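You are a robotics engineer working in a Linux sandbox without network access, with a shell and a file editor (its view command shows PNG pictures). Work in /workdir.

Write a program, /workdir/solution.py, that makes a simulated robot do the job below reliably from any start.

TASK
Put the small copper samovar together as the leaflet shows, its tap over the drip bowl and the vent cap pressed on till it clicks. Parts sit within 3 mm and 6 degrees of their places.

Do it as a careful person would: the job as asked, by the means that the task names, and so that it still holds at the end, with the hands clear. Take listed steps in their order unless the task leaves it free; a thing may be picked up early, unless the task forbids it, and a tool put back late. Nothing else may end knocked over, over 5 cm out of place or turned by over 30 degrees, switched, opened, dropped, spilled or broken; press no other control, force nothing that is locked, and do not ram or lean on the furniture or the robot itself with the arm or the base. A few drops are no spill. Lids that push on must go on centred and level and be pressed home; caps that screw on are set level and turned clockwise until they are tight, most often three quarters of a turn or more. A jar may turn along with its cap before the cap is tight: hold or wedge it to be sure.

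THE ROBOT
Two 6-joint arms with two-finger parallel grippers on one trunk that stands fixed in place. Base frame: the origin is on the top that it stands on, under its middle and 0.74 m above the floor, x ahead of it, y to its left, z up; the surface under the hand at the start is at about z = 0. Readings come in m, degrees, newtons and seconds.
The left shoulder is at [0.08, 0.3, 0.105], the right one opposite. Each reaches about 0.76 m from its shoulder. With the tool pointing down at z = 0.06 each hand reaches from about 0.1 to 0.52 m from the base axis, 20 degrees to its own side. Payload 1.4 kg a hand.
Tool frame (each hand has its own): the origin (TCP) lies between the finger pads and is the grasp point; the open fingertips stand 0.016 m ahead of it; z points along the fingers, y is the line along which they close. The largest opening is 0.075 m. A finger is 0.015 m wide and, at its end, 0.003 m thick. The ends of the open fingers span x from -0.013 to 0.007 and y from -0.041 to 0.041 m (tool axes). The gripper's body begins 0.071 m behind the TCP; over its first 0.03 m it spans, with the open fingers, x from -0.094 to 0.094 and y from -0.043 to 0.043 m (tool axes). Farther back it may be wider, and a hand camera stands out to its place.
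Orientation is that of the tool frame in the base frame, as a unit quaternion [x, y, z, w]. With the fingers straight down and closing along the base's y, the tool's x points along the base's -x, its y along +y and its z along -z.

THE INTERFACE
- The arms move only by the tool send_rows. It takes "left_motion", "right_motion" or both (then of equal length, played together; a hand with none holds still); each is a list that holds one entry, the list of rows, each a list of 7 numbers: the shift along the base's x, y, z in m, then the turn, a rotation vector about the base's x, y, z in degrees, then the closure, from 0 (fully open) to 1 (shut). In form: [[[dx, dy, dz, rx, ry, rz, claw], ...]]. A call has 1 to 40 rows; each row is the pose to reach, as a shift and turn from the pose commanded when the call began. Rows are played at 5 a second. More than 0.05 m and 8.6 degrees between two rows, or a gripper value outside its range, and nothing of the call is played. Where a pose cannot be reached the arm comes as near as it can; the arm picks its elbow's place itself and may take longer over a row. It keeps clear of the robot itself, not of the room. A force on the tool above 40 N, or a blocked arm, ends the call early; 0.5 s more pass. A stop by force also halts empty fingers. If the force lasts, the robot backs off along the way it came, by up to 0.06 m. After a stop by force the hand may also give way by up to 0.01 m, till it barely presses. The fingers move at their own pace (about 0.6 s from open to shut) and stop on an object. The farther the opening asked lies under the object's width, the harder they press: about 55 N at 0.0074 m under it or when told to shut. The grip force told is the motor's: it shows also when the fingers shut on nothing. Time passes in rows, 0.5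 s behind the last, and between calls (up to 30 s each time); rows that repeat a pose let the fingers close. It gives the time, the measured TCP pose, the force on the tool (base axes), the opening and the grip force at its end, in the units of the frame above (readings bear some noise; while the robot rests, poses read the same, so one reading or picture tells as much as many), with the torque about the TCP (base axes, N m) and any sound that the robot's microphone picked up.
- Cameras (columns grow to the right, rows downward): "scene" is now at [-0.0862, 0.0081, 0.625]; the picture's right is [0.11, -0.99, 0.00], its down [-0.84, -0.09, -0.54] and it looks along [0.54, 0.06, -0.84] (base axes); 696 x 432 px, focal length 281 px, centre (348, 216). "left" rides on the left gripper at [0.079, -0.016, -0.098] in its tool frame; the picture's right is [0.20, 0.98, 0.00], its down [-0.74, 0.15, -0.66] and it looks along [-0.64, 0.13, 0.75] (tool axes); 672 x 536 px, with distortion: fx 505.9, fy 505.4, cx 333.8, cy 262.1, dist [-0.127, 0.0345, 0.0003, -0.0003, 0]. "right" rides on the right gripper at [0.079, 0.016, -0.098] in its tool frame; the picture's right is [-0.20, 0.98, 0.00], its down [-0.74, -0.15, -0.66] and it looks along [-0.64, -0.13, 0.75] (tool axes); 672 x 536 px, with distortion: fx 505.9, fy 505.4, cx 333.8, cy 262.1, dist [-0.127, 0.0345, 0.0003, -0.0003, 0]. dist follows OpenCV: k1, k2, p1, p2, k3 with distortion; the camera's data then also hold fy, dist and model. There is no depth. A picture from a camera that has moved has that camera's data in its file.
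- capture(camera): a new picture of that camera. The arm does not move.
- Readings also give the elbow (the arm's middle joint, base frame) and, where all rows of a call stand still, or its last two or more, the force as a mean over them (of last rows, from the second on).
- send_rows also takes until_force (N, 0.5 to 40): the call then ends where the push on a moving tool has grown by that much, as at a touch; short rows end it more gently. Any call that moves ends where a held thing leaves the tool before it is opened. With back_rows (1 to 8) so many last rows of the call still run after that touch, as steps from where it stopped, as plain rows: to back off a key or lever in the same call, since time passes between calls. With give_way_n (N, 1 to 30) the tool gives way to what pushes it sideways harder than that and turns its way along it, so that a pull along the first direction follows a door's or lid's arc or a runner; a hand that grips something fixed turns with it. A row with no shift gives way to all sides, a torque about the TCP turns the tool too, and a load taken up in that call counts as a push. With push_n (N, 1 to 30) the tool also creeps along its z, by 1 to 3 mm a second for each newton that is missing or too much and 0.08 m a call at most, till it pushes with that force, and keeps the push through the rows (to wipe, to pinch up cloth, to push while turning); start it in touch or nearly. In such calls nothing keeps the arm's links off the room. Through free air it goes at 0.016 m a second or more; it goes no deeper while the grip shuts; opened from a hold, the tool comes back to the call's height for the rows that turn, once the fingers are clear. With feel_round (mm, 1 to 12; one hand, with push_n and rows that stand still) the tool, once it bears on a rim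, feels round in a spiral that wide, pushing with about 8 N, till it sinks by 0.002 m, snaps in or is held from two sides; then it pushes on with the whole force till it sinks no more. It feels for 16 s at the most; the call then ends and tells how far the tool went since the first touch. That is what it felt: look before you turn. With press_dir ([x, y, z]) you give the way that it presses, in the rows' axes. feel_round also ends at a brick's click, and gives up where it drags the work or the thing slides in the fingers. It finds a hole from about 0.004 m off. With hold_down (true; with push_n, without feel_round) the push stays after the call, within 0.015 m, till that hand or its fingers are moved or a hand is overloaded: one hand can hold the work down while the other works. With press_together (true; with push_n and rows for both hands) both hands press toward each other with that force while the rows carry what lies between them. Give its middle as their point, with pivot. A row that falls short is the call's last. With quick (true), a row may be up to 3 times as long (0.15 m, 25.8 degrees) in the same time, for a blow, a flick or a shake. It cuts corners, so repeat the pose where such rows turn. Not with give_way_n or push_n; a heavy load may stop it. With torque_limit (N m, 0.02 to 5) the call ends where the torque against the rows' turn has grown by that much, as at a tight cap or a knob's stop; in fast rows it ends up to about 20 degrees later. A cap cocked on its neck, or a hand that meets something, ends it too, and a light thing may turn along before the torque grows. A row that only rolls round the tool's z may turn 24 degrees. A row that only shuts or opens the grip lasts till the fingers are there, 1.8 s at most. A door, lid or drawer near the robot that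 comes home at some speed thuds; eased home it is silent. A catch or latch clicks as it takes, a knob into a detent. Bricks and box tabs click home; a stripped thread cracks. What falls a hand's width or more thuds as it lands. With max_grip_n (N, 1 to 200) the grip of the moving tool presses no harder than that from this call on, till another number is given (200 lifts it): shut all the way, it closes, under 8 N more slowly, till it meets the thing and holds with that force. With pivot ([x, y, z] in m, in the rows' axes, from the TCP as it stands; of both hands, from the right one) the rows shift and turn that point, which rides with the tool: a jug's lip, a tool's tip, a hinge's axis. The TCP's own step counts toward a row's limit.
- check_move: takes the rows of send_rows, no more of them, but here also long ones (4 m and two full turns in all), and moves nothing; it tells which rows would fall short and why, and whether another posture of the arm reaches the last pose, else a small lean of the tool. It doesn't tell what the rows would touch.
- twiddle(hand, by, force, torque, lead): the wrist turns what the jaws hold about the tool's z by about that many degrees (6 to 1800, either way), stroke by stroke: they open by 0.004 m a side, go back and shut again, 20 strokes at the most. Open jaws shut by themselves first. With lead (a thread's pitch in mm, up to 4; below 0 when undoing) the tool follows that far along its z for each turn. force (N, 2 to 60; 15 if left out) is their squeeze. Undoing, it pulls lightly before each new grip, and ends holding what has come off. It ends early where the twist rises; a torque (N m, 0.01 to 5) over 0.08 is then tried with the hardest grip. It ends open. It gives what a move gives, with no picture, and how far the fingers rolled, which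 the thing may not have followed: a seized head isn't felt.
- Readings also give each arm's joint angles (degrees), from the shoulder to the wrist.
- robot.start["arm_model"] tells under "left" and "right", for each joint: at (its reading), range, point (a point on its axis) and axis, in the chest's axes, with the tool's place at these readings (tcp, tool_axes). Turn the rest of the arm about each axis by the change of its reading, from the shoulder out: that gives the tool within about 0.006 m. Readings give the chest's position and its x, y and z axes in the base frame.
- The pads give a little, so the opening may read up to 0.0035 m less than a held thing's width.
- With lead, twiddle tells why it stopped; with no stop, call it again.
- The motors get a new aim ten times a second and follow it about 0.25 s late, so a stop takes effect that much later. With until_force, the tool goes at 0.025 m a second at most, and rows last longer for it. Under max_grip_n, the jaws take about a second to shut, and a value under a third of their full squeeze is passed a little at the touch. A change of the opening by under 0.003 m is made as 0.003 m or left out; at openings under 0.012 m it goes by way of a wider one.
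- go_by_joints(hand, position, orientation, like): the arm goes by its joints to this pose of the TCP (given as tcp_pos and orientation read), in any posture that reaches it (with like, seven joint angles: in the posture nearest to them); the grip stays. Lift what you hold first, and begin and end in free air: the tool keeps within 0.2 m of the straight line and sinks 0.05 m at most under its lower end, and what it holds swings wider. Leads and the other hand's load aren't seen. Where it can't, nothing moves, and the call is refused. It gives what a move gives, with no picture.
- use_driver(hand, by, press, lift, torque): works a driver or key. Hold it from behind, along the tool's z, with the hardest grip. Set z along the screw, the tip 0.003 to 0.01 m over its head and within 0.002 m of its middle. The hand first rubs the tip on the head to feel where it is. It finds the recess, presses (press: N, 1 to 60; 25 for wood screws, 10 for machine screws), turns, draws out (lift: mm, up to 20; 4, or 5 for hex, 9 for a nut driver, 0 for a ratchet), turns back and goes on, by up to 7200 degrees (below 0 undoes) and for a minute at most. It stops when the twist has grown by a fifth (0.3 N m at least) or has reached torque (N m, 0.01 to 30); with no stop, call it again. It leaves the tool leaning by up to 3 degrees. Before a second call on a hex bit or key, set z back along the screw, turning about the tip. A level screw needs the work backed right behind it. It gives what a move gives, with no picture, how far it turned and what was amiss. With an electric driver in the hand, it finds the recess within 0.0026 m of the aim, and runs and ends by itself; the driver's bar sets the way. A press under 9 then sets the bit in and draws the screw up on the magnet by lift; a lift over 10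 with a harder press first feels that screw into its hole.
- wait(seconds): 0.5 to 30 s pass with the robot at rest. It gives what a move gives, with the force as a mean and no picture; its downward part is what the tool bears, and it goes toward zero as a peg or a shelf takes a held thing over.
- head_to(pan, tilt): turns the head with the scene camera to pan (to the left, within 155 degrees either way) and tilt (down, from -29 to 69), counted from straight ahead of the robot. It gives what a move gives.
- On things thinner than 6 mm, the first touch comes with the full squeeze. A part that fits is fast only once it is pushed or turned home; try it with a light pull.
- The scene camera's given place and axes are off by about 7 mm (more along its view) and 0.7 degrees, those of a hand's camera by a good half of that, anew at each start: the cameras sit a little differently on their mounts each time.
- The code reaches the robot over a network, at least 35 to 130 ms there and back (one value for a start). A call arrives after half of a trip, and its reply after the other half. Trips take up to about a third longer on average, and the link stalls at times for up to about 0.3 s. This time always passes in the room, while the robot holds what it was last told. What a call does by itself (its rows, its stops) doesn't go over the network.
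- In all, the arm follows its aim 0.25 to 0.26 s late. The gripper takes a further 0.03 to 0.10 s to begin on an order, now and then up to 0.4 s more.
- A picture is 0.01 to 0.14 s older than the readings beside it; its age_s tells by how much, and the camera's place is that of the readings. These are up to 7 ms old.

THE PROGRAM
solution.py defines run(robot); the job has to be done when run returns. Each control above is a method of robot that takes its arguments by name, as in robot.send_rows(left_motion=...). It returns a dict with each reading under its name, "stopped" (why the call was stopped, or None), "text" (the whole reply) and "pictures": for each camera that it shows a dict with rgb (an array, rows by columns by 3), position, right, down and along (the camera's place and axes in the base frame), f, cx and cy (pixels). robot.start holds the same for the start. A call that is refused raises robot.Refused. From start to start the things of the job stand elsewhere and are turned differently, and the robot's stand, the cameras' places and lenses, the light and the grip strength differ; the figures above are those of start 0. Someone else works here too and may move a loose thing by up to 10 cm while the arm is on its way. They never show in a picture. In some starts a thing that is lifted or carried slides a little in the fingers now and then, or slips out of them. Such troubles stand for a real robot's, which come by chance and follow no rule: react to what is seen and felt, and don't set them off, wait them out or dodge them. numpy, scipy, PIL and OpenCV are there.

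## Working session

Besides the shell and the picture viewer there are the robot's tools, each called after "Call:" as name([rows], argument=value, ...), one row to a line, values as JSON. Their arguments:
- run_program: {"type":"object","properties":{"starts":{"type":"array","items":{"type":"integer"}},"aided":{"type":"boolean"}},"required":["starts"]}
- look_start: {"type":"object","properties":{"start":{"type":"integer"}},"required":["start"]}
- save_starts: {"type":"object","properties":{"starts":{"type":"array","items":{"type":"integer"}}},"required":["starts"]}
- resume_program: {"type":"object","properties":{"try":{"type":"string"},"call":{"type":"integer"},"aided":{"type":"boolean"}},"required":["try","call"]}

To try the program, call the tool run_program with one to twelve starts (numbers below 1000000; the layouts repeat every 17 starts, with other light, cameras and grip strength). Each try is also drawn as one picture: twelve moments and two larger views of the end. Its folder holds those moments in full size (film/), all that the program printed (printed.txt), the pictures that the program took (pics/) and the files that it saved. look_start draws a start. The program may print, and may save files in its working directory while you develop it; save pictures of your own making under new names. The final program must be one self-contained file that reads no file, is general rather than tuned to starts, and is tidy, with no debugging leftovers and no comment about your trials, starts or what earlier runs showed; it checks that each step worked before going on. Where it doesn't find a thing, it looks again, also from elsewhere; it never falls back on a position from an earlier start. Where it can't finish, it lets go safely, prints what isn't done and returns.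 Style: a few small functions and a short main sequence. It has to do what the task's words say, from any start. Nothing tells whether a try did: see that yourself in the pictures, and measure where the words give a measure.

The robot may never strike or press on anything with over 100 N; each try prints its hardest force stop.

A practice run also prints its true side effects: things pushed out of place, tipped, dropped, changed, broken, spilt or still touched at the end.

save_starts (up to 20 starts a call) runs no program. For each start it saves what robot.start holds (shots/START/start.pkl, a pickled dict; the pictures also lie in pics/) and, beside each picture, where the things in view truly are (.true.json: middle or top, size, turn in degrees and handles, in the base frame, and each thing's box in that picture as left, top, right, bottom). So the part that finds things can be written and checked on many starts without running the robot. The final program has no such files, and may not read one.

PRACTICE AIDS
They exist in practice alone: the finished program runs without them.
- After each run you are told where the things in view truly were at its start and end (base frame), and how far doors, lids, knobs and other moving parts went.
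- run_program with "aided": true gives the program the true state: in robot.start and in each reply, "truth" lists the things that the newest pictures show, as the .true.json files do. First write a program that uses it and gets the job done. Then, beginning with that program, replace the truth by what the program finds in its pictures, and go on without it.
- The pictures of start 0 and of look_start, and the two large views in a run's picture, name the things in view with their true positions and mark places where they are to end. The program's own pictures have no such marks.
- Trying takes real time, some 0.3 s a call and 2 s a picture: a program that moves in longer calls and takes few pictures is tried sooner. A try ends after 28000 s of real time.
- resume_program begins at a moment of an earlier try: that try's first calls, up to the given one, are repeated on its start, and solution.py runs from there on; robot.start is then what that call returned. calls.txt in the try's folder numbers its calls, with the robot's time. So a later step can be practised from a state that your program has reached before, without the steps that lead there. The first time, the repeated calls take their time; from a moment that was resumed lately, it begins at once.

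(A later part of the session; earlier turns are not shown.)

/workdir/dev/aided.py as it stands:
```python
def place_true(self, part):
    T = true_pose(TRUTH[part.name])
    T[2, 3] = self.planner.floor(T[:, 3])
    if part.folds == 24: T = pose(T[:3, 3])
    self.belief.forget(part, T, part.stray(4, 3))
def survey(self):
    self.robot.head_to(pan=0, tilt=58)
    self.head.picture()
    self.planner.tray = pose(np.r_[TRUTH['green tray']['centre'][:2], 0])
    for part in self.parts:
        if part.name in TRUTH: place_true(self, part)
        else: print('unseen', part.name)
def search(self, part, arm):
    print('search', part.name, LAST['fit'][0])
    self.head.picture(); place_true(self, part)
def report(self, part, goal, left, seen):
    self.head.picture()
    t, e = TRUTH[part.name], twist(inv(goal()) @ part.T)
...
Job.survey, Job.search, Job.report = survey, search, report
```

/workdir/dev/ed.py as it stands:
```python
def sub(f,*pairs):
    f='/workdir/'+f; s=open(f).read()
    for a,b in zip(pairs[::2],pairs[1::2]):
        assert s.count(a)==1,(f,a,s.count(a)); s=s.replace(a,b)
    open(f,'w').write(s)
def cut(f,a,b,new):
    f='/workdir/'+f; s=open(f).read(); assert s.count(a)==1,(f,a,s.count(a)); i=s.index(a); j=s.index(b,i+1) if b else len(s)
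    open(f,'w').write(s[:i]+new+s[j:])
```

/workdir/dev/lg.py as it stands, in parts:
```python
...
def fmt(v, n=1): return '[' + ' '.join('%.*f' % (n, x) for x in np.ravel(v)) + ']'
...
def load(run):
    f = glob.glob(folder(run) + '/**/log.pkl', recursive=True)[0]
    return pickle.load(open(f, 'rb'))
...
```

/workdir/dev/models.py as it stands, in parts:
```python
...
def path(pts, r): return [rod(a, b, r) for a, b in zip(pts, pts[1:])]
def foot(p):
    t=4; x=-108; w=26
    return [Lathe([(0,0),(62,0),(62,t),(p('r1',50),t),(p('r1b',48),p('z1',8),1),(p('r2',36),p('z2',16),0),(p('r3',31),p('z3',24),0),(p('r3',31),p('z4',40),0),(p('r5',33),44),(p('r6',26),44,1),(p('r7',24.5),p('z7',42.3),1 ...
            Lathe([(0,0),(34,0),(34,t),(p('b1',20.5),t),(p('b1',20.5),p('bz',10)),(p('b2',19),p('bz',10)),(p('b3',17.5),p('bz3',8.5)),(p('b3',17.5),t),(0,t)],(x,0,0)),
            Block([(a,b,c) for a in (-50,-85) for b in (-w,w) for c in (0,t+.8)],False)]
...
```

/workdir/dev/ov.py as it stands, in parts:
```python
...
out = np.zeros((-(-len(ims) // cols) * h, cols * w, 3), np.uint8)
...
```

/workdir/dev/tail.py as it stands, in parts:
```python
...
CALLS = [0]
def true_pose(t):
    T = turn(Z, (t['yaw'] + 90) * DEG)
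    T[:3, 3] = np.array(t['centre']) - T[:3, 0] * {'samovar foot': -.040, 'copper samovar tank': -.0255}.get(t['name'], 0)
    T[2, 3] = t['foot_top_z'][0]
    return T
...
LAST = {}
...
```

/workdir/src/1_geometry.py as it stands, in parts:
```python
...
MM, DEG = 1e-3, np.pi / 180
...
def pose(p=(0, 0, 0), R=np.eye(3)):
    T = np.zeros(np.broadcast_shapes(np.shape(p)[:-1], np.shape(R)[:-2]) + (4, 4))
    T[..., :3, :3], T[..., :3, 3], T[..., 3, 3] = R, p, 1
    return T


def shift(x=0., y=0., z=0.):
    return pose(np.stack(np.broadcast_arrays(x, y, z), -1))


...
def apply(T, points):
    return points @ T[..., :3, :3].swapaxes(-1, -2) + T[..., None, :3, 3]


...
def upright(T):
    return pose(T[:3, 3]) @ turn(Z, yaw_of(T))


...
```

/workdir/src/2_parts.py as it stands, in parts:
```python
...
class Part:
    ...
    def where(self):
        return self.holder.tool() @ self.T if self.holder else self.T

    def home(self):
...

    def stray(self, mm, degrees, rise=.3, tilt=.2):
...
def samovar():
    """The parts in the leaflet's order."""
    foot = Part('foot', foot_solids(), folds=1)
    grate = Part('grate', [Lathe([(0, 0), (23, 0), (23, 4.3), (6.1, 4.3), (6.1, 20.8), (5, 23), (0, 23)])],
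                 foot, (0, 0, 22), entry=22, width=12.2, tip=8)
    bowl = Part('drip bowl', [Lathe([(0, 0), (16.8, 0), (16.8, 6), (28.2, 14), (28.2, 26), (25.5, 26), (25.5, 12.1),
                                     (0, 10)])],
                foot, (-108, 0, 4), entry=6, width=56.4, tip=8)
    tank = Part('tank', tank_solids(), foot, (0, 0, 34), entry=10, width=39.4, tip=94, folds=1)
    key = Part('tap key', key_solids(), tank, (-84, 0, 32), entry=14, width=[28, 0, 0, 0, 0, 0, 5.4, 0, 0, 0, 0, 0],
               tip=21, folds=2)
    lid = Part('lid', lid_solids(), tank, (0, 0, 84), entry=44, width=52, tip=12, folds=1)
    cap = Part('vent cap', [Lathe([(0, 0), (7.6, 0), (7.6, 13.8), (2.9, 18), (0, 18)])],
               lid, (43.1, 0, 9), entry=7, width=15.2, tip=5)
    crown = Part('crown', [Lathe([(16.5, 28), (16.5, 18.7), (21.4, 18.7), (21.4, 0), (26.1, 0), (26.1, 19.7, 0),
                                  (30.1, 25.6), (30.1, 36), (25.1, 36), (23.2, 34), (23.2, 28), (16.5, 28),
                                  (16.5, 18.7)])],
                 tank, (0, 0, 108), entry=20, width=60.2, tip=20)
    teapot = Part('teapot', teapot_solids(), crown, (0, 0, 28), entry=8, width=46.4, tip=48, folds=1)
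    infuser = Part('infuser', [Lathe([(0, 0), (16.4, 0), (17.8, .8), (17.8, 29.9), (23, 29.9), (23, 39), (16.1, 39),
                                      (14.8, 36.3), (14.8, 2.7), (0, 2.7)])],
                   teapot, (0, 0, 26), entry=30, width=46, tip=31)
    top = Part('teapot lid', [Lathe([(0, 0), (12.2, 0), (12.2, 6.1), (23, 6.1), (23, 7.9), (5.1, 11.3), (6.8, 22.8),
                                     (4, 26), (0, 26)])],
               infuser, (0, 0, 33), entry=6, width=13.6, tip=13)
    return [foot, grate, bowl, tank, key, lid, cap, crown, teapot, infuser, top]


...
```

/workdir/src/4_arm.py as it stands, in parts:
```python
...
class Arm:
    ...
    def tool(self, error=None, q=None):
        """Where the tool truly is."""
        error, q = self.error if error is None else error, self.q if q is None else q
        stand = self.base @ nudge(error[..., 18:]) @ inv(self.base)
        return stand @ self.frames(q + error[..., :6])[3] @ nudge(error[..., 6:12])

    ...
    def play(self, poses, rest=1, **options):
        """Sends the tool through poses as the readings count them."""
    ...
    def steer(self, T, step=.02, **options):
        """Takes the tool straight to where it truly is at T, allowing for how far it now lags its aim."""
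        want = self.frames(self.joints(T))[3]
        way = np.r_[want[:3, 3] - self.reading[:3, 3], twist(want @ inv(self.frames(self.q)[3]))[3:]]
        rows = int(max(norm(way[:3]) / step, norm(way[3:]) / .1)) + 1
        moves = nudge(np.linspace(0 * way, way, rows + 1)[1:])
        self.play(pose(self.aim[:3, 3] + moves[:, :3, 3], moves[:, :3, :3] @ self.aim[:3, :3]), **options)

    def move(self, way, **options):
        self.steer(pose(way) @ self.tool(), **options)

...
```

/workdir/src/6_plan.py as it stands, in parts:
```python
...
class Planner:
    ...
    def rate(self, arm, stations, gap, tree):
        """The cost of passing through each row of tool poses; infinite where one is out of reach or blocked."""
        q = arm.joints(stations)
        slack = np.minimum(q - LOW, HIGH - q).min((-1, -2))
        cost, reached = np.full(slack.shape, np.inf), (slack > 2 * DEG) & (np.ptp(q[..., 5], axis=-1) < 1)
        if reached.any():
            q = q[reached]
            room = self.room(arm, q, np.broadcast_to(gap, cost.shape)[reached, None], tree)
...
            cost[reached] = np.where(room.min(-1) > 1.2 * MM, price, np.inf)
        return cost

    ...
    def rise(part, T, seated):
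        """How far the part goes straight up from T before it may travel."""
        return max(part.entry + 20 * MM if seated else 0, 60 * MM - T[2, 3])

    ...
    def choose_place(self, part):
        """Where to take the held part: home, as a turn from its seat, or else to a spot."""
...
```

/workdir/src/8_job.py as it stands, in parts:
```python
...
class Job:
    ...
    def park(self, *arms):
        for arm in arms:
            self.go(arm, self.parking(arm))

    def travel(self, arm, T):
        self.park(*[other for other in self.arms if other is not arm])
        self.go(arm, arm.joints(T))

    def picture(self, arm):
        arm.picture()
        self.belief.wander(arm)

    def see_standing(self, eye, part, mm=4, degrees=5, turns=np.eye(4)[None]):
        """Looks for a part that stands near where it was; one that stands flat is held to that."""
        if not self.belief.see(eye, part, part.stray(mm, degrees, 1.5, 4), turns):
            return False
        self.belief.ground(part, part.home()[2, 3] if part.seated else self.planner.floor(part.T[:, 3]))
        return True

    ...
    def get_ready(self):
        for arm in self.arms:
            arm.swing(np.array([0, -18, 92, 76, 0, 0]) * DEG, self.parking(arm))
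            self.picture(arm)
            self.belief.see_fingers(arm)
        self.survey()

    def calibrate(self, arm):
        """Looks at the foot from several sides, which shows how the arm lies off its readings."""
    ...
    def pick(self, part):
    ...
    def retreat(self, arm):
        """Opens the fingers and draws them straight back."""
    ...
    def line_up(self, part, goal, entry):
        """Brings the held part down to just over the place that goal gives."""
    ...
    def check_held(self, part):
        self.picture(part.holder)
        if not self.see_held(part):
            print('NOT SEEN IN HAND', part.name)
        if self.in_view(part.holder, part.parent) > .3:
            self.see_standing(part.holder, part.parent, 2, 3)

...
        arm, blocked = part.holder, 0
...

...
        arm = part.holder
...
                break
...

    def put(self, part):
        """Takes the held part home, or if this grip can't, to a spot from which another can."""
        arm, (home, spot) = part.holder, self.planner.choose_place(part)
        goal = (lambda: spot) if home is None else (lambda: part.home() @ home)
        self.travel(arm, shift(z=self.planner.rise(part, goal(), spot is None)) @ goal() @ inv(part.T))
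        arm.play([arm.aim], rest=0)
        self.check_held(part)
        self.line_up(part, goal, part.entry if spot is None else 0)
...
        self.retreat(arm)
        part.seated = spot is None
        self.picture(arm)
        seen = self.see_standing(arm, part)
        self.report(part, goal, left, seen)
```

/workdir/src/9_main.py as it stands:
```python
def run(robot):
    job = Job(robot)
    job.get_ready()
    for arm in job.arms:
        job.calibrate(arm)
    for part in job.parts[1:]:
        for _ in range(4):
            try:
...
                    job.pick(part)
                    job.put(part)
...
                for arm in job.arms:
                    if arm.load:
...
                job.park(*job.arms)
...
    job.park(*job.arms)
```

View /tmp/a.png

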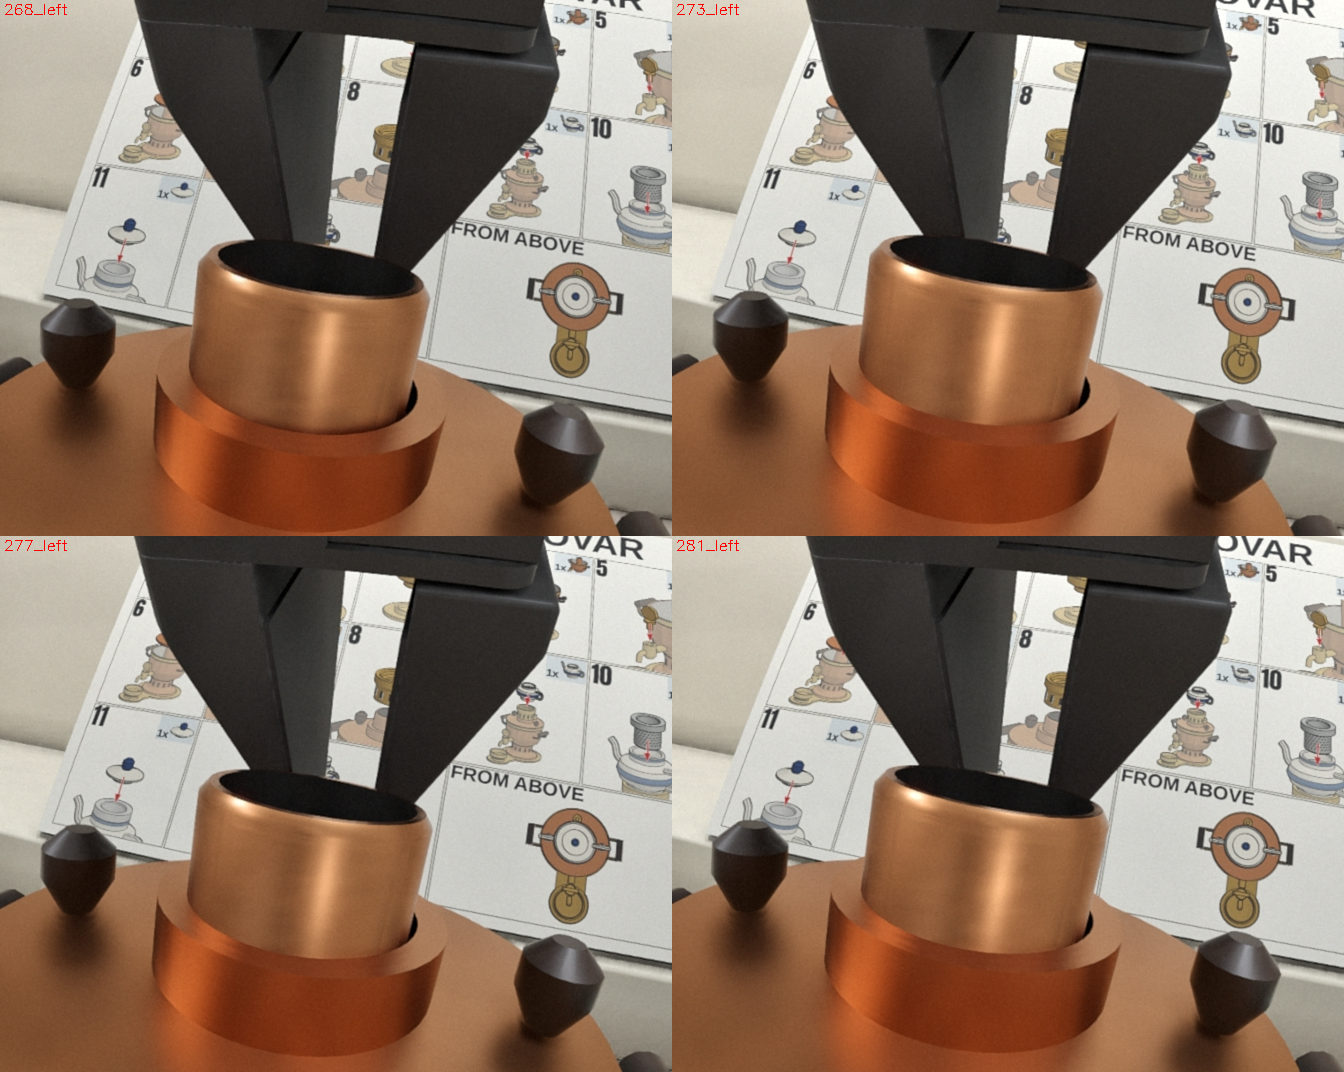

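```bash
cd /workdir
python3 - <<'EOF'
import sys; sys.path.insert(0,'dev')
from ed import *
sub('src/2_parts.py',
'''        """Where it belongs, as its parent now stands."""
        return upright(self.parent.T @ pose(self.seat))
''','''        """Where it belongs: on its parent as that now stands, and turned like the foot."""
        if not self.parent:
            return upright(self.T)
        return pose(apply(self.parent.T, self.seat)[0], self.parent.home()[:3, :3])
''',
'foot, (0, 0, 21.6), entry=22.4','foot, (0, 0, 22), entry=22',
"foot, (0, 0, 38), entry=6","foot, (0, 0, 34), entry=10",
"tank, (0, 0, 83.5), entry=44.5","tank, (0, 0, 84), entry=44",
"lid, (43.1, 0, 8.6), entry=7, width=15.2, tip=4","lid, (43.1, 0, 9), entry=7, width=15.2, tip=5",
"tank, (0, 0, 107), entry=21","tank, (0, 0, 108), entry=20")
sub('src/6_plan.py',
'''            price = (4 * MM / np.maximum(room, 1e-4)).mean(-1) + 5 * DEG / slack[reached] + q[:, 0, 4] ** 2 + .2 * q[:, 0, 5] ** 2
''','''            sight = apply(stations[reached, 0], np.linspace((0, 0, 10 * MM), arm.mount[:3, 3], 20)[3:14])
            blind = tree.query(sight, distance_upper_bound=6 * MM)[0].min(-1) < 1
            price = (4 * MM / np.maximum(room, 1e-4)).mean(-1) + 5 * DEG / slack[reached] + 3 * blind
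            price += q[:, 0, 4] ** 2 + .2 * q[:, 0, 5] ** 2
''')
cut('src/8_job.py','    def lower(self',None,'''    def lower(self, part, goal):
        """Lets the part straight down until it bears on something. Gives how far above the goal that is."""
        arm, blocked = part.holder, 0
        while blocked < 4 * MM and (miss := (goal - part.where())[:3, 3])[2] < 4 * MM:
            step = np.clip(2 * MM - miss[2], 3 * MM, 7 * MM)
            arm.move(np.r_[.6 * miss[:2], -step], step=.004)
            blocked = max(0, blocked + step + miss[2] - (goal - part.where())[2, 3])
        return (part.where() - goal)[2, 3]

    def press(self, part):
        """Pushes the held part down, keeping the hand over it, until it clicks."""
        arm = part.holder
        start, aim = arm.tool(), arm.aim
        for _ in range(14):
            arm.steer(shift(z=arm.tool()[2, 3] - start[2, 3] - 4 * MM) @ start)
            print(arm.reply['text'][-80:] if 'click' in arm.reply['text'] else '', end='')
            if 'click' in arm.reply['text'] or arm.reply[arm.name + '_contact_force'][2] > 34:
                break
        clicked = 'click' in arm.reply['text']
        print('press', clicked, arm.reply[arm.name + '_contact_force'], np.round((arm.tool() - start)[:3, 3] / MM, 1))
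        arm.play(pose(np.linspace(arm.aim[:3, 3], aim[:3, 3], 4), aim[:3, :3]))
        return clicked

    def put(self, part):
        """Takes the held part home, or if this grip can't, to a spot from which another can."""
        arm, (home, spot) = part.holder, self.planner.choose_place(part)
        goal = (lambda: spot) if home is None else (lambda: part.home() @ home)
        self.travel(arm, shift(z=self.planner.rise(part, goal(), spot is None)) @ goal() @ inv(part.T))
        arm.play([arm.aim], rest=0)
        self.check_held(part)
        self.line_up(part, goal, part.entry if spot is None else 0)
        left = self.lower(part, goal())
        if part.name == 'vent cap' and spot is None:
            self.press(part)
        self.retreat(arm)
        part.seated = spot is None
        self.picture(arm)
        seen = self.see_standing(arm, part)
        self.report(part, goal, left, seen)


''')
open('src/9_main.py','w').write('''def run(robot):
    job = Job(robot)
    job.get_ready()
    for arm in job.arms:
        job.calibrate(arm)
    for part in job.parts[1:]:
        for _ in range(4):
            try:
                if not part.seated:
                    job.pick(part)
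                    job.put(part)
            except Trouble as trouble:
                print('TROUBLE', trouble)
                for arm in job.arms:
                    if arm.load:
                        job.retreat(arm)
                job.park(*job.arms)
                job.search(part, None)
    job.park(*job.arms)
''')
sub('dev/aided.py',"""print(CALLS[0], part.name, 'home' if part.seated else 'spot', 'left %.1f' % (left / MM), 'seen', seen, '%.2f' % LAST['fit'][0], 'off', fmt(e[:3] / MM), fmt(e[3:] / DEG), 'true', fmt(true_pose(t)[:3, 3] / MM, 0), t['yaw'], t['tilt'], 'est', fmt(part.T[:3, 3] / MM))""",
"""print(CALLS[0], part.name, 'home' if part.seated else 'spot', 'left %.1f' % (left / MM), '' if seen else 'UNSEEN', 'true', fmt((true_pose(t) - goal())[:3, 3] / MM, 0), t['tilt'])""")
EOF
./build.sh tail aided; cd dev; python3 - <<'EOF'
from lg import *
L=load('010_start6')
print([e[4]['text'] for e in L if e[0]=='call' and e[1]==227][0])
import collections,re
print(collections.Counter(re.sub(r'[-\d.]+','#',l)[:90] for e in L if e[0]=='call' for l in e[4]['text'].split('\n')).most_common(40))
EOF
```

```text
clock: 342.0
left_tcp_pos: [0.4359, 0.0066, 0.161]
left_orientation: [-0.025, 0.961, -0.025, 0.273]
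left_contact_force: [4.3, -4.9, 7.5]
left_torque: [0.05, 0.14, -0.11]
left_opening: 0.0143
left_gripper_force: 51.3
left_joint angles: [41.2, 30.8, 0.0, 59.2, 63.8, 108.7, 39.8]
left_elbow: [0.1771, 0.198, 0.3318]
right_tcp_pos: [0.1195, -0.6493, 0.2419]
right_orientation: [0.623, 0.745, -0.155, 0.179]
right_contact_force: [0.1, 0.3, -0.8]
right_torque: [-0.05, 0.05, 0.01]
right_opening: 0.0252
right_gripper_force: 0.0
right_joint angles: [-80.2, 7.7, 0.0, 70.5, 74.4, 90.2, -0.4]
right_elbow: [0.069, -0.355, 0.3671]
left joints allow a turn about the tool's z of: [160.0, -70.0]
chest position: [-0.0, -0.0, 0.105]
chest axes: [[1.0, 0.0, 0.0001], [0.0, 1.0, 0.0], [-0.0001, 0.0, 1.0]]
head pan, tilt: [0.0, 58.1]
[('clock: #', 254), ('left_tcp_pos: [#, #, #]', 254), ('left_orientation: [#, #, #, #]', 254), ('left_contact_force: [#, #, #]', 254), ('left_torque: [#, #, #]', 254), ('left_opening: #', 254), ('left_gripper_force: #', 254), ('left_joint angles: [#, #, #, #, #, #, #]', 254), ('left_elbow: [#, #, #]', 254), ('right_tcp_pos: [#, #, #]', 254), ('right_orientation: [#, #, #, #]', 254), ('right_contact_force: [#, #, #]', 254), ('right_torque: [#, #, #]', 254), ('right_opening: #', 254), ('right_gripper_force: #', 254), ('right_joint angles: [#, #, #, #, #, #, #]', 254), ('right_elbow: [#, #, #]', 254), ('chest position: [#, #, #]', 254), ('chest axes: [[#, #, #], [#, #, #], [#, #, #]]', 254), ('head pan, tilt: [#, #]', 254), ("left joints allow a turn about the tool's z of: [#, #]", 152), ("right joints allow a turn about the tool's z of: [#, #]", 100), ('taken', 91), ('left_mean force: [#, #, #]', 57), ('right_mean force: [#, #, #]', 57)]
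```

Call:
run_program(starts=[1,4,8,7], aided=true)

```text
start 1: the program ran to its end; ended at 376 s after 276 calls; force stops 0; side effects: sv tank is still touched; sv vent is still touched; picture: runs/012_start1/film.png
truly, at the start (base frame, m): iron grate middle [0.264, 0.155, 0.018], turned 70.0 degrees; brass drip bowl middle [0.251, 0.243, 0.019], turned 138.0 degrees; copper samovar tank middle [0.432, 0.193, 0.07], turned 81.0 degrees; brass tap key middle [0.141, 0.135, 0.022], turned 115.0 degrees; copper samovar lid middle [0.46, -0.13, 0.02], turned -90.0 degrees; brass crown middle [0.506, -0.248, 0.024], turned 109.0 degrees; small white teapot middle [0.375, -0.27, 0.034], turned -90.0 degrees; steel tea infuser middle [0.149, 0.054, 0.02], turned 139.0 degrees; small teapot lid middle [0.198, -0.107, 0.016], turned -43.0 degrees; brass vent cap middle [0.365, -0.139, 0.015], turned -121.0 degrees; samovar foot middle [0.36, 0.01, 0.028], turned -90.0 degrees; green tray middle [0.38, 0.01, 0.01], turned -90.0 degrees; samovar leaflet middle [0.702, 0.021, 0.193], turned -89.0 degrees
truly, at the end (base frame, m): brass drip bowl middle [0.292, 0.011, 0.024], turned 76.0 degrees; copper samovar tank middle [0.377, 0.01, 0.107], turned -91.0 degrees; brass tap key middle [0.319, 0.011, 0.1], turned 92.0 degrees; copper samovar lid middle [0.406, 0.01, 0.139], turned -90.0 degrees; brass crown middle [0.506, -0.248, 0.024], turned 109.0 degrees; small white teapot middle [0.375, -0.27, 0.034], turned -90.0 degrees; steel tea infuser middle [0.149, 0.054, 0.02], turned 139.0 degrees; small teapot lid middle [0.198, -0.107, 0.016], turned -43.0 degrees; brass vent cap middle [0.45, 0.01, 0.142], turned -61.0 degrees; samovar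 foot middle [0.36, 0.01, 0.028], turned -90.0 degrees; green tray middle [0.38, 0.01, 0.01], turned -90.0 degrees; samovar leaflet middle [0.702, 0.021, 0.193], turned -89.0 degrees
72 grate home left -1.7  true [-5 2 0] 0
99 drip bowl home left -0.2  true [-3 1 1] 0
125 tank spot left 0.2  true [-1 -2 0] 0
149 tank home left 1.3  true [-3 1 0] 0
182 tap key home left -3.8  true [-0 4 0] 0
NOT SEEN IN HAND lid
NOT SEEN IN HAND lid
214 lid home left 1.4  true [-0 1 0] 0
240 vent cap spot left -4.4  true [3 -0 0] 0
press False [-0.3, -0.5, 36.2] [  3.6   0.6 -16.3]
Traceback (most recent call last):
  File "solution.py", line 1207, in run
    try: _run(Spy(robot))
         ~~~~^^^^^^^^^^^^
  File "solution.py", line 1137, in run
    job.put(part)
    ~~~~~~~^^^^^^
  File "solution.py", line 1194, in new
    r = old(self, *a, **k)
  File "solution.py", line 1119, in put
    self.press(part)
    ~~~~~~~~~~^^^^^^
  File "solution.py", line 1106, in press
    arm.play(pose(np.linspace(arm.aim[:3, 3], aim[:3, 3], 4), aim[:3, :3]))
    ~~~~~~~~^^^^^^^^^^^^^^^^^^^^^^^^^^^^^^^^^^^^^^^^^^^^^^^^^^^^^^^^^^^^^^^
  File "solution.py", line 1201, in play
    try: _play(self, poses, *a, **k)
         ~~~~~^^^^^^^^^^^^^^^^^^^^^^
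  File "solution.py", line 585, in play
    self.note(self.robot.send_rows(**{self.name + '_motion': [rows.tolist()]}, **options))
              ~~~~~~~~~~~~~~~~~~~~^^^^^^^^^^^^^^^^^^^^^^^^^^^^^^^^^^^^^^^^^^^^^^^^^^^^^^^
  File "solution.py", line 1171, in call
    r = getattr(s.robot, name)(**kw); CALLS[0] += 1
Refused: row 1 steps farther than a row can; nothing moved
calls 275 cpu 59 clock 376.2

start 4: the program ran to its end; ended at 532 s after 379 calls; force stops 1, the hardest at 41 N; side effects: none; picture: runs/012_start4/film.png
truly, at the start (base frame, m): iron grate middle [0.317, 0.134, 0.018], turned 70.0 degrees; brass drip bowl middle [0.146, 0.153, 0.013], turned 130.0 degrees; copper samovar tank middle [0.401, 0.285, 0.07], turned -92.0 degrees; brass tap key middle [0.57, -0.192, 0.022], turned 177.0 degrees; copper samovar lid middle [0.46, -0.13, 0.02], turned -90.0 degrees; brass crown middle [0.433, -0.257, 0.024], turned -16.0 degrees; small white teapot middle [0.272, -0.222, 0.034], turned -1.0 degrees; steel tea infuser middle [0.458, 0.139, 0.026], turned 107.0 degrees; small teapot lid middle [0.374, -0.341, 0.013], turned 94.0 degrees; brass vent cap middle [0.178, -0.166, 0.009], turned -125.0 degrees; samovar foot middle [0.36, 0.01, 0.028], turned -90.0 degrees; green tray middle [0.38, 0.01, 0.01], turned -90.0 degrees; samovar leaflet middle [0.706, -0.003, 0.193], turned -91.0 degrees
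truly, at the end (base frame, m): brass drip bowl middle [0.292, 0.01, 0.024], turned 101.0 degrees; copper samovar tank middle [0.374, 0.01, 0.104], turned -90.0 degrees; brass tap key middle [0.317, 0.01, 0.094], turned -88.0 degrees; copper samovar lid middle [0.402, 0.009, 0.138], turned -91.0 degrees; brass crown middle [0.401, 0.01, 0.166], turned 15.0 degrees; small white teapot middle [0.402, 0.009, 0.204], turned -89.0 degrees; steel tea infuser middle [0.403, 0.01, 0.222], turned 91.0 degrees; small teapot lid middle [0.403, 0.009, 0.248], turned 126.0 degrees
70 grate home left -1.7  true [-2 -1 0] 0
99 drip bowl home left -0.7  true [-1 -0 1] 0
127 tank home left 2.0  true [-2 -2 0] 0
158 tap key home left -2.7  true [-2 1 -0] 0
190 lid home left 1.8  true [-1 0 0] 0
TROUBLE the left arm stopped: stopped in row 2 (left hand): the force on the tool passed its limit at 41 N (the readings are from after the stop); the commanded pose is now the measured one
search vent cap 0.5606185138075458
TROUBLE no grip reaches the vent cap
search vent cap 0.5606185138075458
TROUBLE no grip reaches the vent cap
search vent cap 0.5606185138075458
TROUBLE no grip reaches the vent cap
search vent cap 0.5606185138075458
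263 crown home left 0.0  true [-0 1 0] 0
289 teapot spot left -0.4  true [-5 3 0] 0
NOT SEEN IN HAND teapot
NOT SEEN IN HAND teapot
317 teapot home left -0.5  true [-1 -0 -0] 0
348 infuser home left 1.8  true [-3 -2 0] 0
377 teapot lid home left 0.3  true [-4 -1 0] 0
calls 379 cpu 79 clock 531.5

start 8: the program ran to its end; ended at 429 s after 274 calls; force stops 0; side effects: sv vent is still touched; sv lid is still touched; sv vent does not stay where it was left; picture: runs/012_start8/film.png
truly, at the start (base frame, m): iron grate middle [0.143, -0.022, 0.012], turned 117.0 degrees; brass drip bowl middle [0.28, 0.365, 0.013], turned 57.0 degrees; copper samovar tank middle [0.459, 0.202, 0.07], turned -7.0 degrees; brass tap key middle [0.045, -0.078, 0.022], turned 0.0 degrees; copper samovar lid middle [0.46, -0.13, 0.02], turned -90.0 degrees; brass crown middle [0.45, -0.247, 0.024], turned 149.0 degrees; small white teapot middle [0.345, -0.205, 0.034], turned -90.0 degrees; steel tea infuser middle [0.297, 0.183, 0.026], turned -90.0 degrees; small teapot lid middle [0.562, -0.184, 0.016], turned -180.0 degrees; brass vent cap middle [0.194, -0.22, 0.009], turned -15.0 degrees; samovar foot middle [0.36, 0.01, 0.028], turned -90.0 degrees; green tray middle [0.38, 0.01, 0.01], turned -90.0 degrees; samovar leaflet middle [0.698, -0.015, 0.193], turned -90.0 degrees
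truly, at the end (base frame, m): brass drip bowl middle [0.296, 0.01, 0.024], turned -11.0 degrees; copper samovar tank middle [0.37, 0.01, 0.104], turned -88.0 degrees; brass tap key middle [0.316, 0.008, 0.081], turned -93.0 degrees; copper samovar lid middle [0.398, 0.013, 0.175], turned -85.0 degrees; brass crown middle [0.45, -0.247, 0.024], turned 149.0 degrees; small white teapot middle [0.345, -0.205, 0.034], turned -90.0 degrees; steel tea infuser middle [0.297, 0.183, 0.026], turned -90.0 degrees; small teapot lid middle [0.562, -0.184, 0.016], turned 180.0 degrees; brass vent cap middle [0.442, 0.016, 0.17], turned 44.0 degrees; samovar foot middle [0.364, 0.011, 0.028], turned -89.0 degrees; green tray middle [0.38, 0.01, 0.01], turned -90.0 degrees; samovar leaflet middle [0.698, -0.015, 0.193], turned -90.0 degrees
74 grate home left -2.0  true [1 1 0] 0
TROUBLE the left arm stopped: out of reach
search drip bowl 0.4117789737072788
search drip bowl 0.33143126638891546
search drip bowl 0.26869761869050035
TROUBLE the drip bowl is gone
search drip bowl 0.2235005616809421
search drip bowl 0.3270389202194168
TROUBLE the drip bowl is gone
search drip bowl 0.2523569614809809
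search drip bowl 0.3243407927862194
TROUBLE the drip bowl is gone
search drip bowl 0.2310487962384743
172 tank home left 0.7  true [1 -0 -0] 0
208 tap key home left -4.3  true [-0 -6 -17] 17
232 lid home left 40.0 UNSEEN true [1 3 13] 15
press False [1.6, -2.1, 28.8] [  3.6  -3.4 -23.7]
Traceback (most recent call last):
  File "solution.py", line 1207, in run
    try: _run(Spy(robot))
         ~~~~^^^^^^^^^^^^
  File "solution.py", line 1137, in run
    job.put(part)
    ~~~~~~~^^^^^^
  File "solution.py", line 1194, in new
    r = old(self, *a, **k)
  File "solution.py", line 1119, in put
    self.press(part)
    ~~~~~~~~~~^^^^^^
  File "solution.py", line 1106, in press
    arm.play(pose(np.linspace(arm.aim[:3, 3], aim[:3, 3], 4), aim[:3, :3]))
    ~~~~~~~~^^^^^^^^^^^^^^^^^^^^^^^^^^^^^^^^^^^^^^^^^^^^^^^^^^^^^^^^^^^^^^^
  File "solution.py", line 1201, in play
    try: _play(self, poses, *a, **k)
         ~~~~~^^^^^^^^^^^^^^^^^^^^^^
  File "solution.py", line 585, in play
    self.note(self.robot.send_rows(**{self.name + '_motion': [rows.tolist()]}, **options))
              ~~~~~~~~~~~~~~~~~~~~^^^^^^^^^^^^^^^^^^^^^^^^^^^^^^^^^^^^^^^^^^^^^^^^^^^^^^^
  File "solution.py", line 1171, in call
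    r = getattr(s.robot, name)(**kw); CALLS[0] += 1
Refused: row 1 steps farther than a row can; nothing moved
calls 273 cpu 60 clock 429.3

start 7: the program ran to its end; ended at 419 s after 314 calls; force stops 0; side effects: none; picture: runs/012_start7/film.png
truly, at the start (base frame, m): iron grate middle [0.296, 0.222, 0.018], turned -84.0 degrees; brass drip bowl middle [0.39, 0.363, 0.013], turned 59.0 degrees; copper samovar tank middle [0.453, 0.186, 0.07], turned 168.0 degrees; brass tap key middle [0.562, -0.228, 0.022], turned 29.0 degrees; copper samovar lid middle [0.46, -0.13, 0.02], turned -90.0 degrees; brass crown middle [0.527, -0.331, 0.018], turned -171.0 degrees; small white teapot middle [0.157, -0.188, 0.028], turned 7.0 degrees; steel tea infuser middle [0.196, 0.048, 0.02], turned -101.0 degrees; small teapot lid middle [0.325, -0.23, 0.019], turned 37.0 degrees; brass vent cap middle [0.383, -0.365, 0.009], turned -86.0 degrees; samovar foot middle [0.36, 0.01, 0.028], turned -90.0 degrees; green tray middle [0.38, 0.01, 0.01], turned -90.0 degrees; samovar leaflet middle [0.7, 0.009, 0.193], turned -88.0 degrees
truly, at the end (base frame, m): brass drip bowl middle [0.292, 0.01, 0.026], turned -48.0 degrees; copper samovar tank middle [0.374, 0.01, 0.104], turned -91.0 degrees; brass tap key middle [0.317, 0.01, 0.094], turned 97.0 degrees; copper samovar lid middle [0.409, 0.012, 0.164], turned -78.0 degrees; brass crown middle [0.527, -0.331, 0.018], turned -171.0 degrees; small white teapot middle [0.526, -0.332, 0.056], turned -87.0 degrees; steel tea infuser middle [0.526, -0.332, 0.074], turned -175.0 degrees; small teapot lid middle [0.526, -0.331, 0.1], turned 23.0 degrees; brass vent cap middle [0.575, 0.158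, 0.008], turned 86.0 degrees
70 grate home left -1.2  true [1 -1 0] 0
97 drip bowl home left -0.3  true [2 -2 -1] 10
124 tank home left 0.6  true [0 -2 0] 0
157 tap key home left -4.5  true [4 1 -0] 0
183 lid home left 41.7 UNSEEN true [1 3 -8] 31
press False [-5.4, -4.2, 8.4] [  1.8   1.5 -33.6]
223 vent cap home left -7.1  true [123 143 -170] 90
TROUBLE no grip reaches the crown
search crown 0.48529577288822084
TROUBLE no grip reaches the crown
search crown 0.48529577288822084
TROUBLE no grip reaches the crown
search crown 0.48529577288822084
TROUBLE no grip reaches the crown
search crown 0.48529577288822084
260 teapot home left -0.8  true [5 -0 0] 0
289 infuser home left 0.8  true [7 1 0] 0
313 teapot lid home left -0.9  true [7 2 0] 0
calls 314 cpu 65 clock 419.4
```

```bash
cd /workdir/dev; python3 - <<'EOF'
from lg import *
import re
for run in ('012_start1','012_start4','012_start7','012_start8'):
    L=load(run)
    for e in L:
        if e[0]=='call':
            for l in e[4]['text'].split('\n'):
                if not re.match(r'(clock|left|right|chest|head|taken)',l): print(run,e[1],l[:200], [k for k in e[4] if not re.match(r'(clock|left|right|chest|head|taken|truth|pictures|text|stopped)',k)])
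EOF
python3 lg.py 012_start1 play 258 276 | cut -c1-170; python3 lg.py 012_start4 play 208 232 | cut -c1-170
```

```text
012_start1 269 heard: snap ['heard']
012_start4 227 heard: snap ['heard']
012_start4 228 stops so far: 1, the hardest at 41 N ['stops so far']
012_start4 228 stopped in row 2 (left hand): the force on the tool passed its limit at 41 N (the readings are from after the stop); the commanded pose is now the measured one ['stops so far']
012_start4 229 stops so far: 1, the hardest at 41 N ['stops so far']
012_start4 230 stops so far: 1, the hardest at 41 N ['stops so far']
012_start4 231 stops so far: 1, the hardest at 41 N ['stops so far']
012_start4 232 stops so far: 1, the hardest at 41 N ['stops so far']
012_start4 237 stops so far: 1, the hardest at 41 N ['stops so far']
012_start4 238 stops so far: 1, the hardest at 41 N ['stops so far']
012_start4 240 stops so far: 1, the hardest at 41 N ['stops so far']
012_start4 242 stops so far: 1, the hardest at 41 N ['stops so far']
012_start4 243 stops so far: 1, the hardest at 41 N ['stops so far']
012_start4 244 stops so far: 1, the hardest at 41 N ['stops so far']
012_start4 245 stops so far: 1, the hardest at 41 N ['stops so far']
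012_start4 247 stops so far: 1, the hardest at 41 N ['stops so far']
012_start4 248 stops so far: 1, the hardest at 41 N ['stops so far']
012_start4 250 stops so far: 1, the hardest at 41 N ['stops so far']
012_start4 252 stops so far: 1, the hardest at 41 N ['stops so far']
012_start4 253 stops so far: 1, the hardest at 41 N ['stops so far']
012_start4 254 stops so far: 1, the hardest at 41 N ['stops so far']
012_start4 255 stops so far: 1, the hardest at 41 N ['stops so far']
012_start4 256 stops so far: 1, the hardest at 41 N ['stops so far']
012_start4 257 stops so far: 1, the hardest at 41 N ['stops so far']
012_start4 258 stops so far: 1, the hardest at 41 N ['stops so far']
012_start4 259 stops so far: 1, the hardest at 41 N ['stops so far']
012_start4 260 stops so far: 1, the hardest at 41 N ['stops so far']
012_start4 261 stops so far: 1, the hardest at 41 N ['stops so far']
012_start4 264 stops so far: 1, the hardest at 41 N ['stops so far']
012_start4 265 stops so far: 1, the hardest at 41 N ['stops so far']
012_start4 267 stops so far: 1, the hardest at 41 N ['stops so far']
012_start4 269 stops so far: 1, the hardest at 41 N ['stops so far']
012_start4 270 stops so far: 1, the hardest at 41 N ['stops so far']
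012_start4 271 stops so far: 1, the hardest at 41 N ['stops so far']
012_start4 272 stops so far: 1, the hardest at 41 N ['stops so far']
012_start4 274 stops so far: 1, the hardest at 41 N ['stops so far']
012_start4 275 stops so far: 1, the hardest at 41 N ['stops so far']
012_start4 277 stops so far: 1, the hardest at 41 N ['stops so far']
012_start4 279 stops so far: 1, the hardest at 41 N ['stops so far']
012_start4 280 stops so far: 1, the hardest at 41 N ['stops so far']
012_start4 281 stops so far: 1, the hardest at 41 N ['stops so far']
012_start4 282 stops so far: 1, the hardest at 41 N ['stops so far']
012_start4 283 stops so far: 1, the hardest at 41 N ['stops so far']
012_start4 284 stops so far: 1, the hardest at 41 N ['stops so far']
012_start4 285 stops so far: 1, the hardest at 41 N ['stops so far']
012_start4 286 stops so far: 1, the hardest at 41 N ['stops so far']
012_start4 287 stops so far: 1, the hardest at 41 N ['stops so far']
012_start4 290 stops so far: 1, the hardest at 41 N ['stops so far']
012_start4 291 stops so far: 1, the hardest at 41 N ['stops so far']
012_start4 293 stops so far: 1, the hardest at 41 N ['stops so far']
012_start4 295 stops so far: 1, the hardest at 41 N ['stops so far']
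012_start4 296 stops so far: 1, the hardest at 41 N ['stops so far']
012_start4 297 stops so far: 1, the hardest at 41 N ['stops so far']
012_start4 298 stops so far: 1, the hardest at 41 N ['stops so far']
012_start4 299 stops so far: 1, the hardest at 41 N ['stops so far']
012_start4 301 stops so far: 1, the hardest at 41 N ['stops so far']
012_start4 302 stops so far: 1, the hardest at 41 N ['stops so far']
012_start4 304 stops so far: 1, the hardest at 41 N ['stops so far']
012_start4 306 stops so far: 1, the hardest at 41 N ['stops so far']
012_start4 307 stops so far: 1, the hardest at 41 N ['stops so far']
012_start4 308 stops so far: 1, the hardest at 41 N ['stops so far']
012_start4 309 stops so far: 1, the hardest at 41 N ['stops so far']
012_start4 310 stops so far: 1, the hardest at 41 N ['stops so far']
012_start4 311 stops so far: 1, the hardest at 41 N ['stops so far']
012_start4 312 stops so far: 1, the hardest at 41 N ['stops so far']
012_start4 313 stops so far: 1, the hardest at 41 N ['stops so far']
012_start4 314 stops so far: 1, the hardest at 41 N ['stops so far']
012_start4 315 stops so far: 1, the hardest at 41 N ['stops so far']
012_start4 318 stops so far: 1, the hardest at 41 N ['stops so far']
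012_start4 319 stops so far: 1, the hardest at 41 N ['stops so far']
012_start4 320 stops so far: 1, the hardest at 41 N ['stops so far']
012_start4 321 stops so far: 1, the hardest at 41 N ['stops so far']
012_start4 323 stops so far: 1, the hardest at 41 N ['stops so far']
012_start4 325 stops so far: 1, the hardest at 41 N ['stops so far']
012_start4 326 stops so far: 1, the hardest at 41 N ['stops so far']
012_start4 327 stops so far: 1, the hardest at 41 N ['stops so far']
012_start4 328 stops so far: 1, the hardest at 41 N ['stops so far']
012_start4 329 stops so far: 1, the hardest at 41 N ['stops so far']
012_start4 330 stops so far: 1, the hardest at 41 N ['stops so far']
012_start4 332 stops so far: 1, the hardest at 41 N ['stops so far']
012_start4 333 stops so far: 1, the hardest at 41 N ['stops so far']
012_start4 335 stops so far: 1, the hardest at 41 N ['stops so far']
012_start4 337 stops so far: 1, the hardest at 41 N ['stops so far']
012_start4 338 stops so far: 1, the hardest at 41 N ['stops so far']
012_start4 339 stops so far: 1, the hardest at 41 N ['stops so far']
012_start4 340 stops so far: 1, the hardest at 41 N ['stops so far']
012_start4 341 stops so far: 1, the hardest at 41 N ['stops so far']
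012_start4 342 stops so far: 1, the hardest at 41 N ['stops so far']
012_start4 343 stops so far: 1, the hardest at 41 N ['stops so far']
012_start4 344 stops so far: 1, the hardest at 41 N ['stops so far']
012_start4 345 stops so far: 1, the hardest at 41 N ['stops so far']
012_start4 346 stops so far: 1, the hardest at 41 N ['stops so far']
012_start4 349 stops so far: 1, the hardest at 41 N ['stops so far']
012_start4 350 stops so far: 1, the hardest at 41 N ['stops so far']
012_start4 351 stops so far: 1, the hardest at 41 N ['stops so far']
012_start4 352 stops so far: 1, the hardest at 41 N ['stops so far']
012_start4 354 stops so far: 1, the hardest at 41 N ['stops so far']
012_start4 356 stops so far: 1, the hardest at 41 N ['stops so far']
012_start4 357 stops so far: 1, the hardest at 41 N ['stops so far']
012_start4 358 stops so far: 1, the hardest at 41 N ['stops so far']
012_start4 359 stops so far: 1, the hardest at 41 N ['stops so far']
012_start4 360 stops so far: 1, the hardest at 41 N ['stops so far']
012_start4 361 stops so far: 1, the hardest at 41 N ['stops so far']
012_start4 363 stops so far: 1, the hardest at 41 N ['stops so far']
012_start4 364 stops so far: 1, the hardest at 41 N ['stops so far']
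012_start4 366 stops so far: 1, the hardest at 41 N ['stops so far']
012_start4 368 stops so far: 1, the hardest at 41 N ['stops so far']
012_start4 369 stops so far: 1, the hardest at 41 N ['stops so far']
012_start4 370 stops so far: 1, the hardest at 41 N ['stops so far']
012_start4 371 stops so far: 1, the hardest at 41 N ['stops so far']
012_start4 372 stops so far: 1, the hardest at 41 N ['stops so far']
012_start4 373 stops so far: 1, the hardest at 41 N ['stops so far']
012_start4 374 stops so far: 1, the hardest at 41 N ['stops so far']
012_start4 375 stops so far: 1, the hardest at 41 N ['stops so far']
012_start4 378 stops so far: 1, the hardest at 41 N ['stops so far']
012_start4 379 stops so far: 1, the hardest at 41 N ['stops so far']
012_start7 220 heard: thud ['heard']
258  play l tool [438.4 13.8 166.1] lag [-3.5 1.0 -3.3] [0.7 1.2 -0.4] F [7.4 -7.1 4.0] open 14.1 load [446.1 14.0 146.2] tilt 0.4
259  play l tool [439.6 11.4 165.4] lag [-2.2 0.0 -1.0] [0.3 0.8 -0.6] F [5.1 -4.0 3.6] open 14.1 load [447.4 11.4 145.4] tilt 0.2
260  play l tool [438.4 12.9 161.1] lag [-1.9 0.4 -2.8] [0.5 1.0 -0.6] F [7.8 -7.3 3.4] open 14.1 load [446.1 13.1 141.1] tilt 0.2
261  play l tool [438.5 12.7 161.1] lag [-1.6 0.6 -2.8] [0.5 0.9 -0.6] F [7.0 -7.4 4.3] open 14.1 load [446.3 12.9 141.1] tilt 0.2
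261 >lower vent cap
262  play l tool [437.6 12.2 155.9] lag [-2.4 0.4 -1.0] [0.3 0.8 -0.6] F [4.4 -3.5 4.0] open 14.1 load [445.4 12.3 136.0] tilt 0.2
263  play l tool [437.9 12.5 153.7] lag [-2.4 0.4 1.8] [0.0 0.3 -0.6] F [4.4 -4.7 8.6] open 14.1 load [445.9 12.4 133.9] tilt 0.7
264  play l tool [441.4 11.1 152.9] lag [1.1 -0.9 4.9] [-0.2 -0.8 -0.3] F [3.5 -4.5 9.3] open 14.1 load [449.7 11.0 133.2] tilt 1.8
265  play l tool [442.1 11.5 152.3] lag [5.3 -1.9 8.2] [-0.6 -1.8 -0.0] F [-3.2 1.2 5.0] open 14.1 load [450.4 11.4 132.6] tilt 1.8
266  play l tool [441.4 11.0 150.9] lag [8.8 -3.3 10.7] [-1.2 -3.0 0.2] F [-5.0 4.0 5.5] open 14.1 load [449.8 10.8 131.2] tilt 2.0
267  play l tool [441.2 10.3 150.4] lag [12.1 -5.5 14.2] [-1.8 -4.4 0.4] F [1.9 -1.6 15.0] open 14.4 load [449.7 10.1 130.8] tilt 2.3
268  play l tool [441.1 10.1 149.4] lag [15.3 -7.8 17.1] [-2.3 -5.6 0.5] F [-2.8 3.3 12.1] open 14.1 load [449.5 9.9 129.7] tilt 2.0
269 SOUND ['heard: snap']
269  play l tool [441.2 12.2 148.3] lag [18.6 -8.0 19.9] [-2.4 -6.4 0.8] F [-4.1 3.7 13.5] open 14.1 load [449.4 12.2 128.5] tilt 1.4
270  play l tool [441.0 12.3 146.5] lag [21.7 -8.2 22.1] [-2.6 -7.2 1.2] F [-0.7 0.1 19.3] open 14.4 load [449.2 12.3 126.7] tilt 1.5
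271  play l tool [440.4 12.8 144.6] lag [24.2 -7.9 24.1] [-2.5 -7.9 1.5] F [-2.6 2.5 21.3] open 14.4 load [448.6 12.8 124.8] tilt 1.4
272  play l tool [439.6 12.2 141.4] lag [25.9 -8.2 24.9] [-2.4 -8.5 1.6] F [-1.8 2.4 22.9] open 14.4 load [447.8 12.2 121.6] tilt 1.3
273  play l tool [439.4 12.3 139.7] lag [27.4 -8.3 27.2] [-2.3 -9.1 1.7] F [-0.8 0.3 25.6] open 14.4 load [447.6 12.3 119.9] tilt 1.2
274  play l tool [439.6 12.4 138.8] lag [29.1 -8.4 30.2] [-2.2 -9.8 1.7] F [-0.5 -0.4 30.1] open 14.4 load [447.8 12.4 119.0] tilt 1.4
275  play l tool [441.5 13.1 137.5] lag [32.7 -7.8 32.8] [-2.5 -10.9 1.6] F [-0.3 -0.5 36.2] open 14.7 load [449.8 12.9 117.7] tilt 1.8
275  play l tool [441.5 13.1 137.5] lag [32.7 -7.8 32.8] [-2.5 -10.9 1.6] F [-0.3 -0.5 36.2] open 14.7 load [449.8 12.9 117.7] tilt 1.8
209  play l tool [440.9 10.5 166.6] lag [-2.7 1.1 -3.2] [0.4 0.9 -0.6] F [7.0 -6.4 3.2] open 14.4 load [447.4 10.6 147.2] tilt 0.2
210  play l tool [440.4 10.6 163.0] lag [-2.3 1.5 -2.8] [0.4 0.9 -0.6] F [6.6 -6.6 4.5] open 14.4 load [446.8 10.6 143.7] tilt 0.2
211  play l tool [439.9 9.8 162.5] lag [-2.4 1.1 -3.0] [0.4 0.9 -0.7] F [1.2 -0.8 -1.3] open 14.4 load [446.3 9.9 143.1] tilt 0.2
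211 >lower vent cap
212  play l tool [439.9 9.6 155.0] lag [-2.6 0.7 -3.5] [0.4 0.9 -0.7] F [2.0 -0.5 -0.5] open 14.4 load [446.3 9.6 135.6] tilt 0.2
213  play l tool [440.5 10.3 153.0] lag [-2.1 1.0 -1.1] [0.3 0.5 -0.5] F [5.8 -5.2 6.5] open 14.4 load [447.0 10.2 133.7] tilt 0.2
214  play l tool [440.1 9.4 152.4] lag [-2.2 0.2 1.3] [0.1 0.2 -0.6] F [4.4 -3.9 8.2] open 14.4 load [446.7 9.3 133.0] tilt 0.6
215  play l tool [443.3 8.1 151.4] lag [1.0 -1.0 4.6] [-0.4 -0.8 -0.5] F [4.0 -3.5 8.3] open 14.4 load [450.3 7.8 132.3] tilt 1.7
216  play l tool [443.7 7.2 150.2] lag [4.5 -3.1 7.6] [-1.0 -2.0 -0.4] F [-1.9 1.8 7.8] open 14.4 load [450.7 6.9 131.0] tilt 1.9
217  play l tool [445.5 7.1 149.3] lag [9.7 -5.3 11.0] [-1.9 -3.7 -0.1] F [3.3 -3.8 11.6] open 14.4 load [452.7 6.8 130.2] tilt 2.5
218  play l tool [443.8 7.3 148.7] lag [13.4 -7.2 14.7] [-2.6 -4.8 0.2] F [-1.8 2.3 10.5] open 14.4 load [450.8 7.0 129.5] tilt 1.9
219  play l tool [444.0 7.4 147.6] lag [17.2 -9.2 17.8] [-3.2 -5.7 0.5] F [0.6 -1.5 15.3] open 14.4 load [451.0 7.1 128.4] tilt 1.7
220  play l tool [444.4 7.4 146.6] lag [21.5 -11.1 21.0] [-3.5 -6.8 0.9] F [-3.5 3.4 14.5] open 14.4 load [451.4 7.3 127.5] tilt 1.7
221  play l tool [442.7 8.0 144.2] lag [24.0 -12.3 22.8] [-4.1 -7.9 1.2] F [0.1 -1.3 19.5] open 14.4 load [449.7 7.8 125.0] tilt 1.8
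222  play l tool [443.5 8.6 143.3] lag [27.3 -13.1 26.0] [-4.2 -8.7 1.4] F [-2.7 2.4 21.1] open 14.4 load [450.4 8.5 124.1] tilt 1.4
223  play l tool [442.8 8.3 140.5] lag [29.9 -14.1 27.3] [-4.4 -9.4 1.5] F [-0.4 -0.5 24.2] open 14.4 load [449.6 8.2 121.3] tilt 1.3
224  play l tool [442.5 8.5 138.1] lag [32.3 -14.9 29.1] [-4.7 -10.3 1.6] F [0.6 -0.3 27.3] open 14.4 load [449.5 8.3 118.9] tilt 1.5
225  play l tool [442.5 8.2 137.5] lag [34.7 -16.0 32.7] [-5.0 -11.1 1.4] F [-3.6 4.1 26.9] open 14.4 load [449.5 8.0 118.3] tilt 1.4
226  play l tool [442.9 7.6 136.2] lag [37.4 -17.6 35.5] [-5.3 -12.1 1.0] F [-5.1 5.4 30.2] open 14.4 load [449.8 7.4 117.0] tilt 1.6
227 SOUND ['heard: snap']
227  play l tool [444.6 8.1 134.3] lag [41.9 -18.9 37.8] [-5.6 -13.2 0.9] F [-4.0 4.9 30.1] open 14.4 load [451.6 7.8 115.1] tilt 1.7
228 STOPPED stopped in row 2 (left hand): the force on the tool passed its limit at 41 N (the readings are from after the stop); the commanded pose is now the measured on
228  play l tool [447.6 6.8 146.2] lag [0.0 0.0 0.0] [0.0 0.0 0.0] F [-3.9 3.9 12.7] open 14.4 load [455.2 6.2 127.3] tilt 3.8
228 >retreat left
229  play l tool [450.7 7.4 143.8] lag [3.0 0.5 -2.4] [0.7 -0.8 0.4] F [-6.4 5.7 6.4] open 25.7 load [458.5 7.1 125.0] tilt 4.4
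230  play l tool [408.3 7.2 184.7] lag [-2.1 -0.3 -15.2] [1.2 1.6 -0.6] F [0.9 0.6 -2.6] open 25.7 
232  play l tool [117.3 641.6 222.0] lag [-4.6 1.7 -11.7] [-1.3 1.6 0.5] F [1.0 0.1 -2.0] open 25.7 
```

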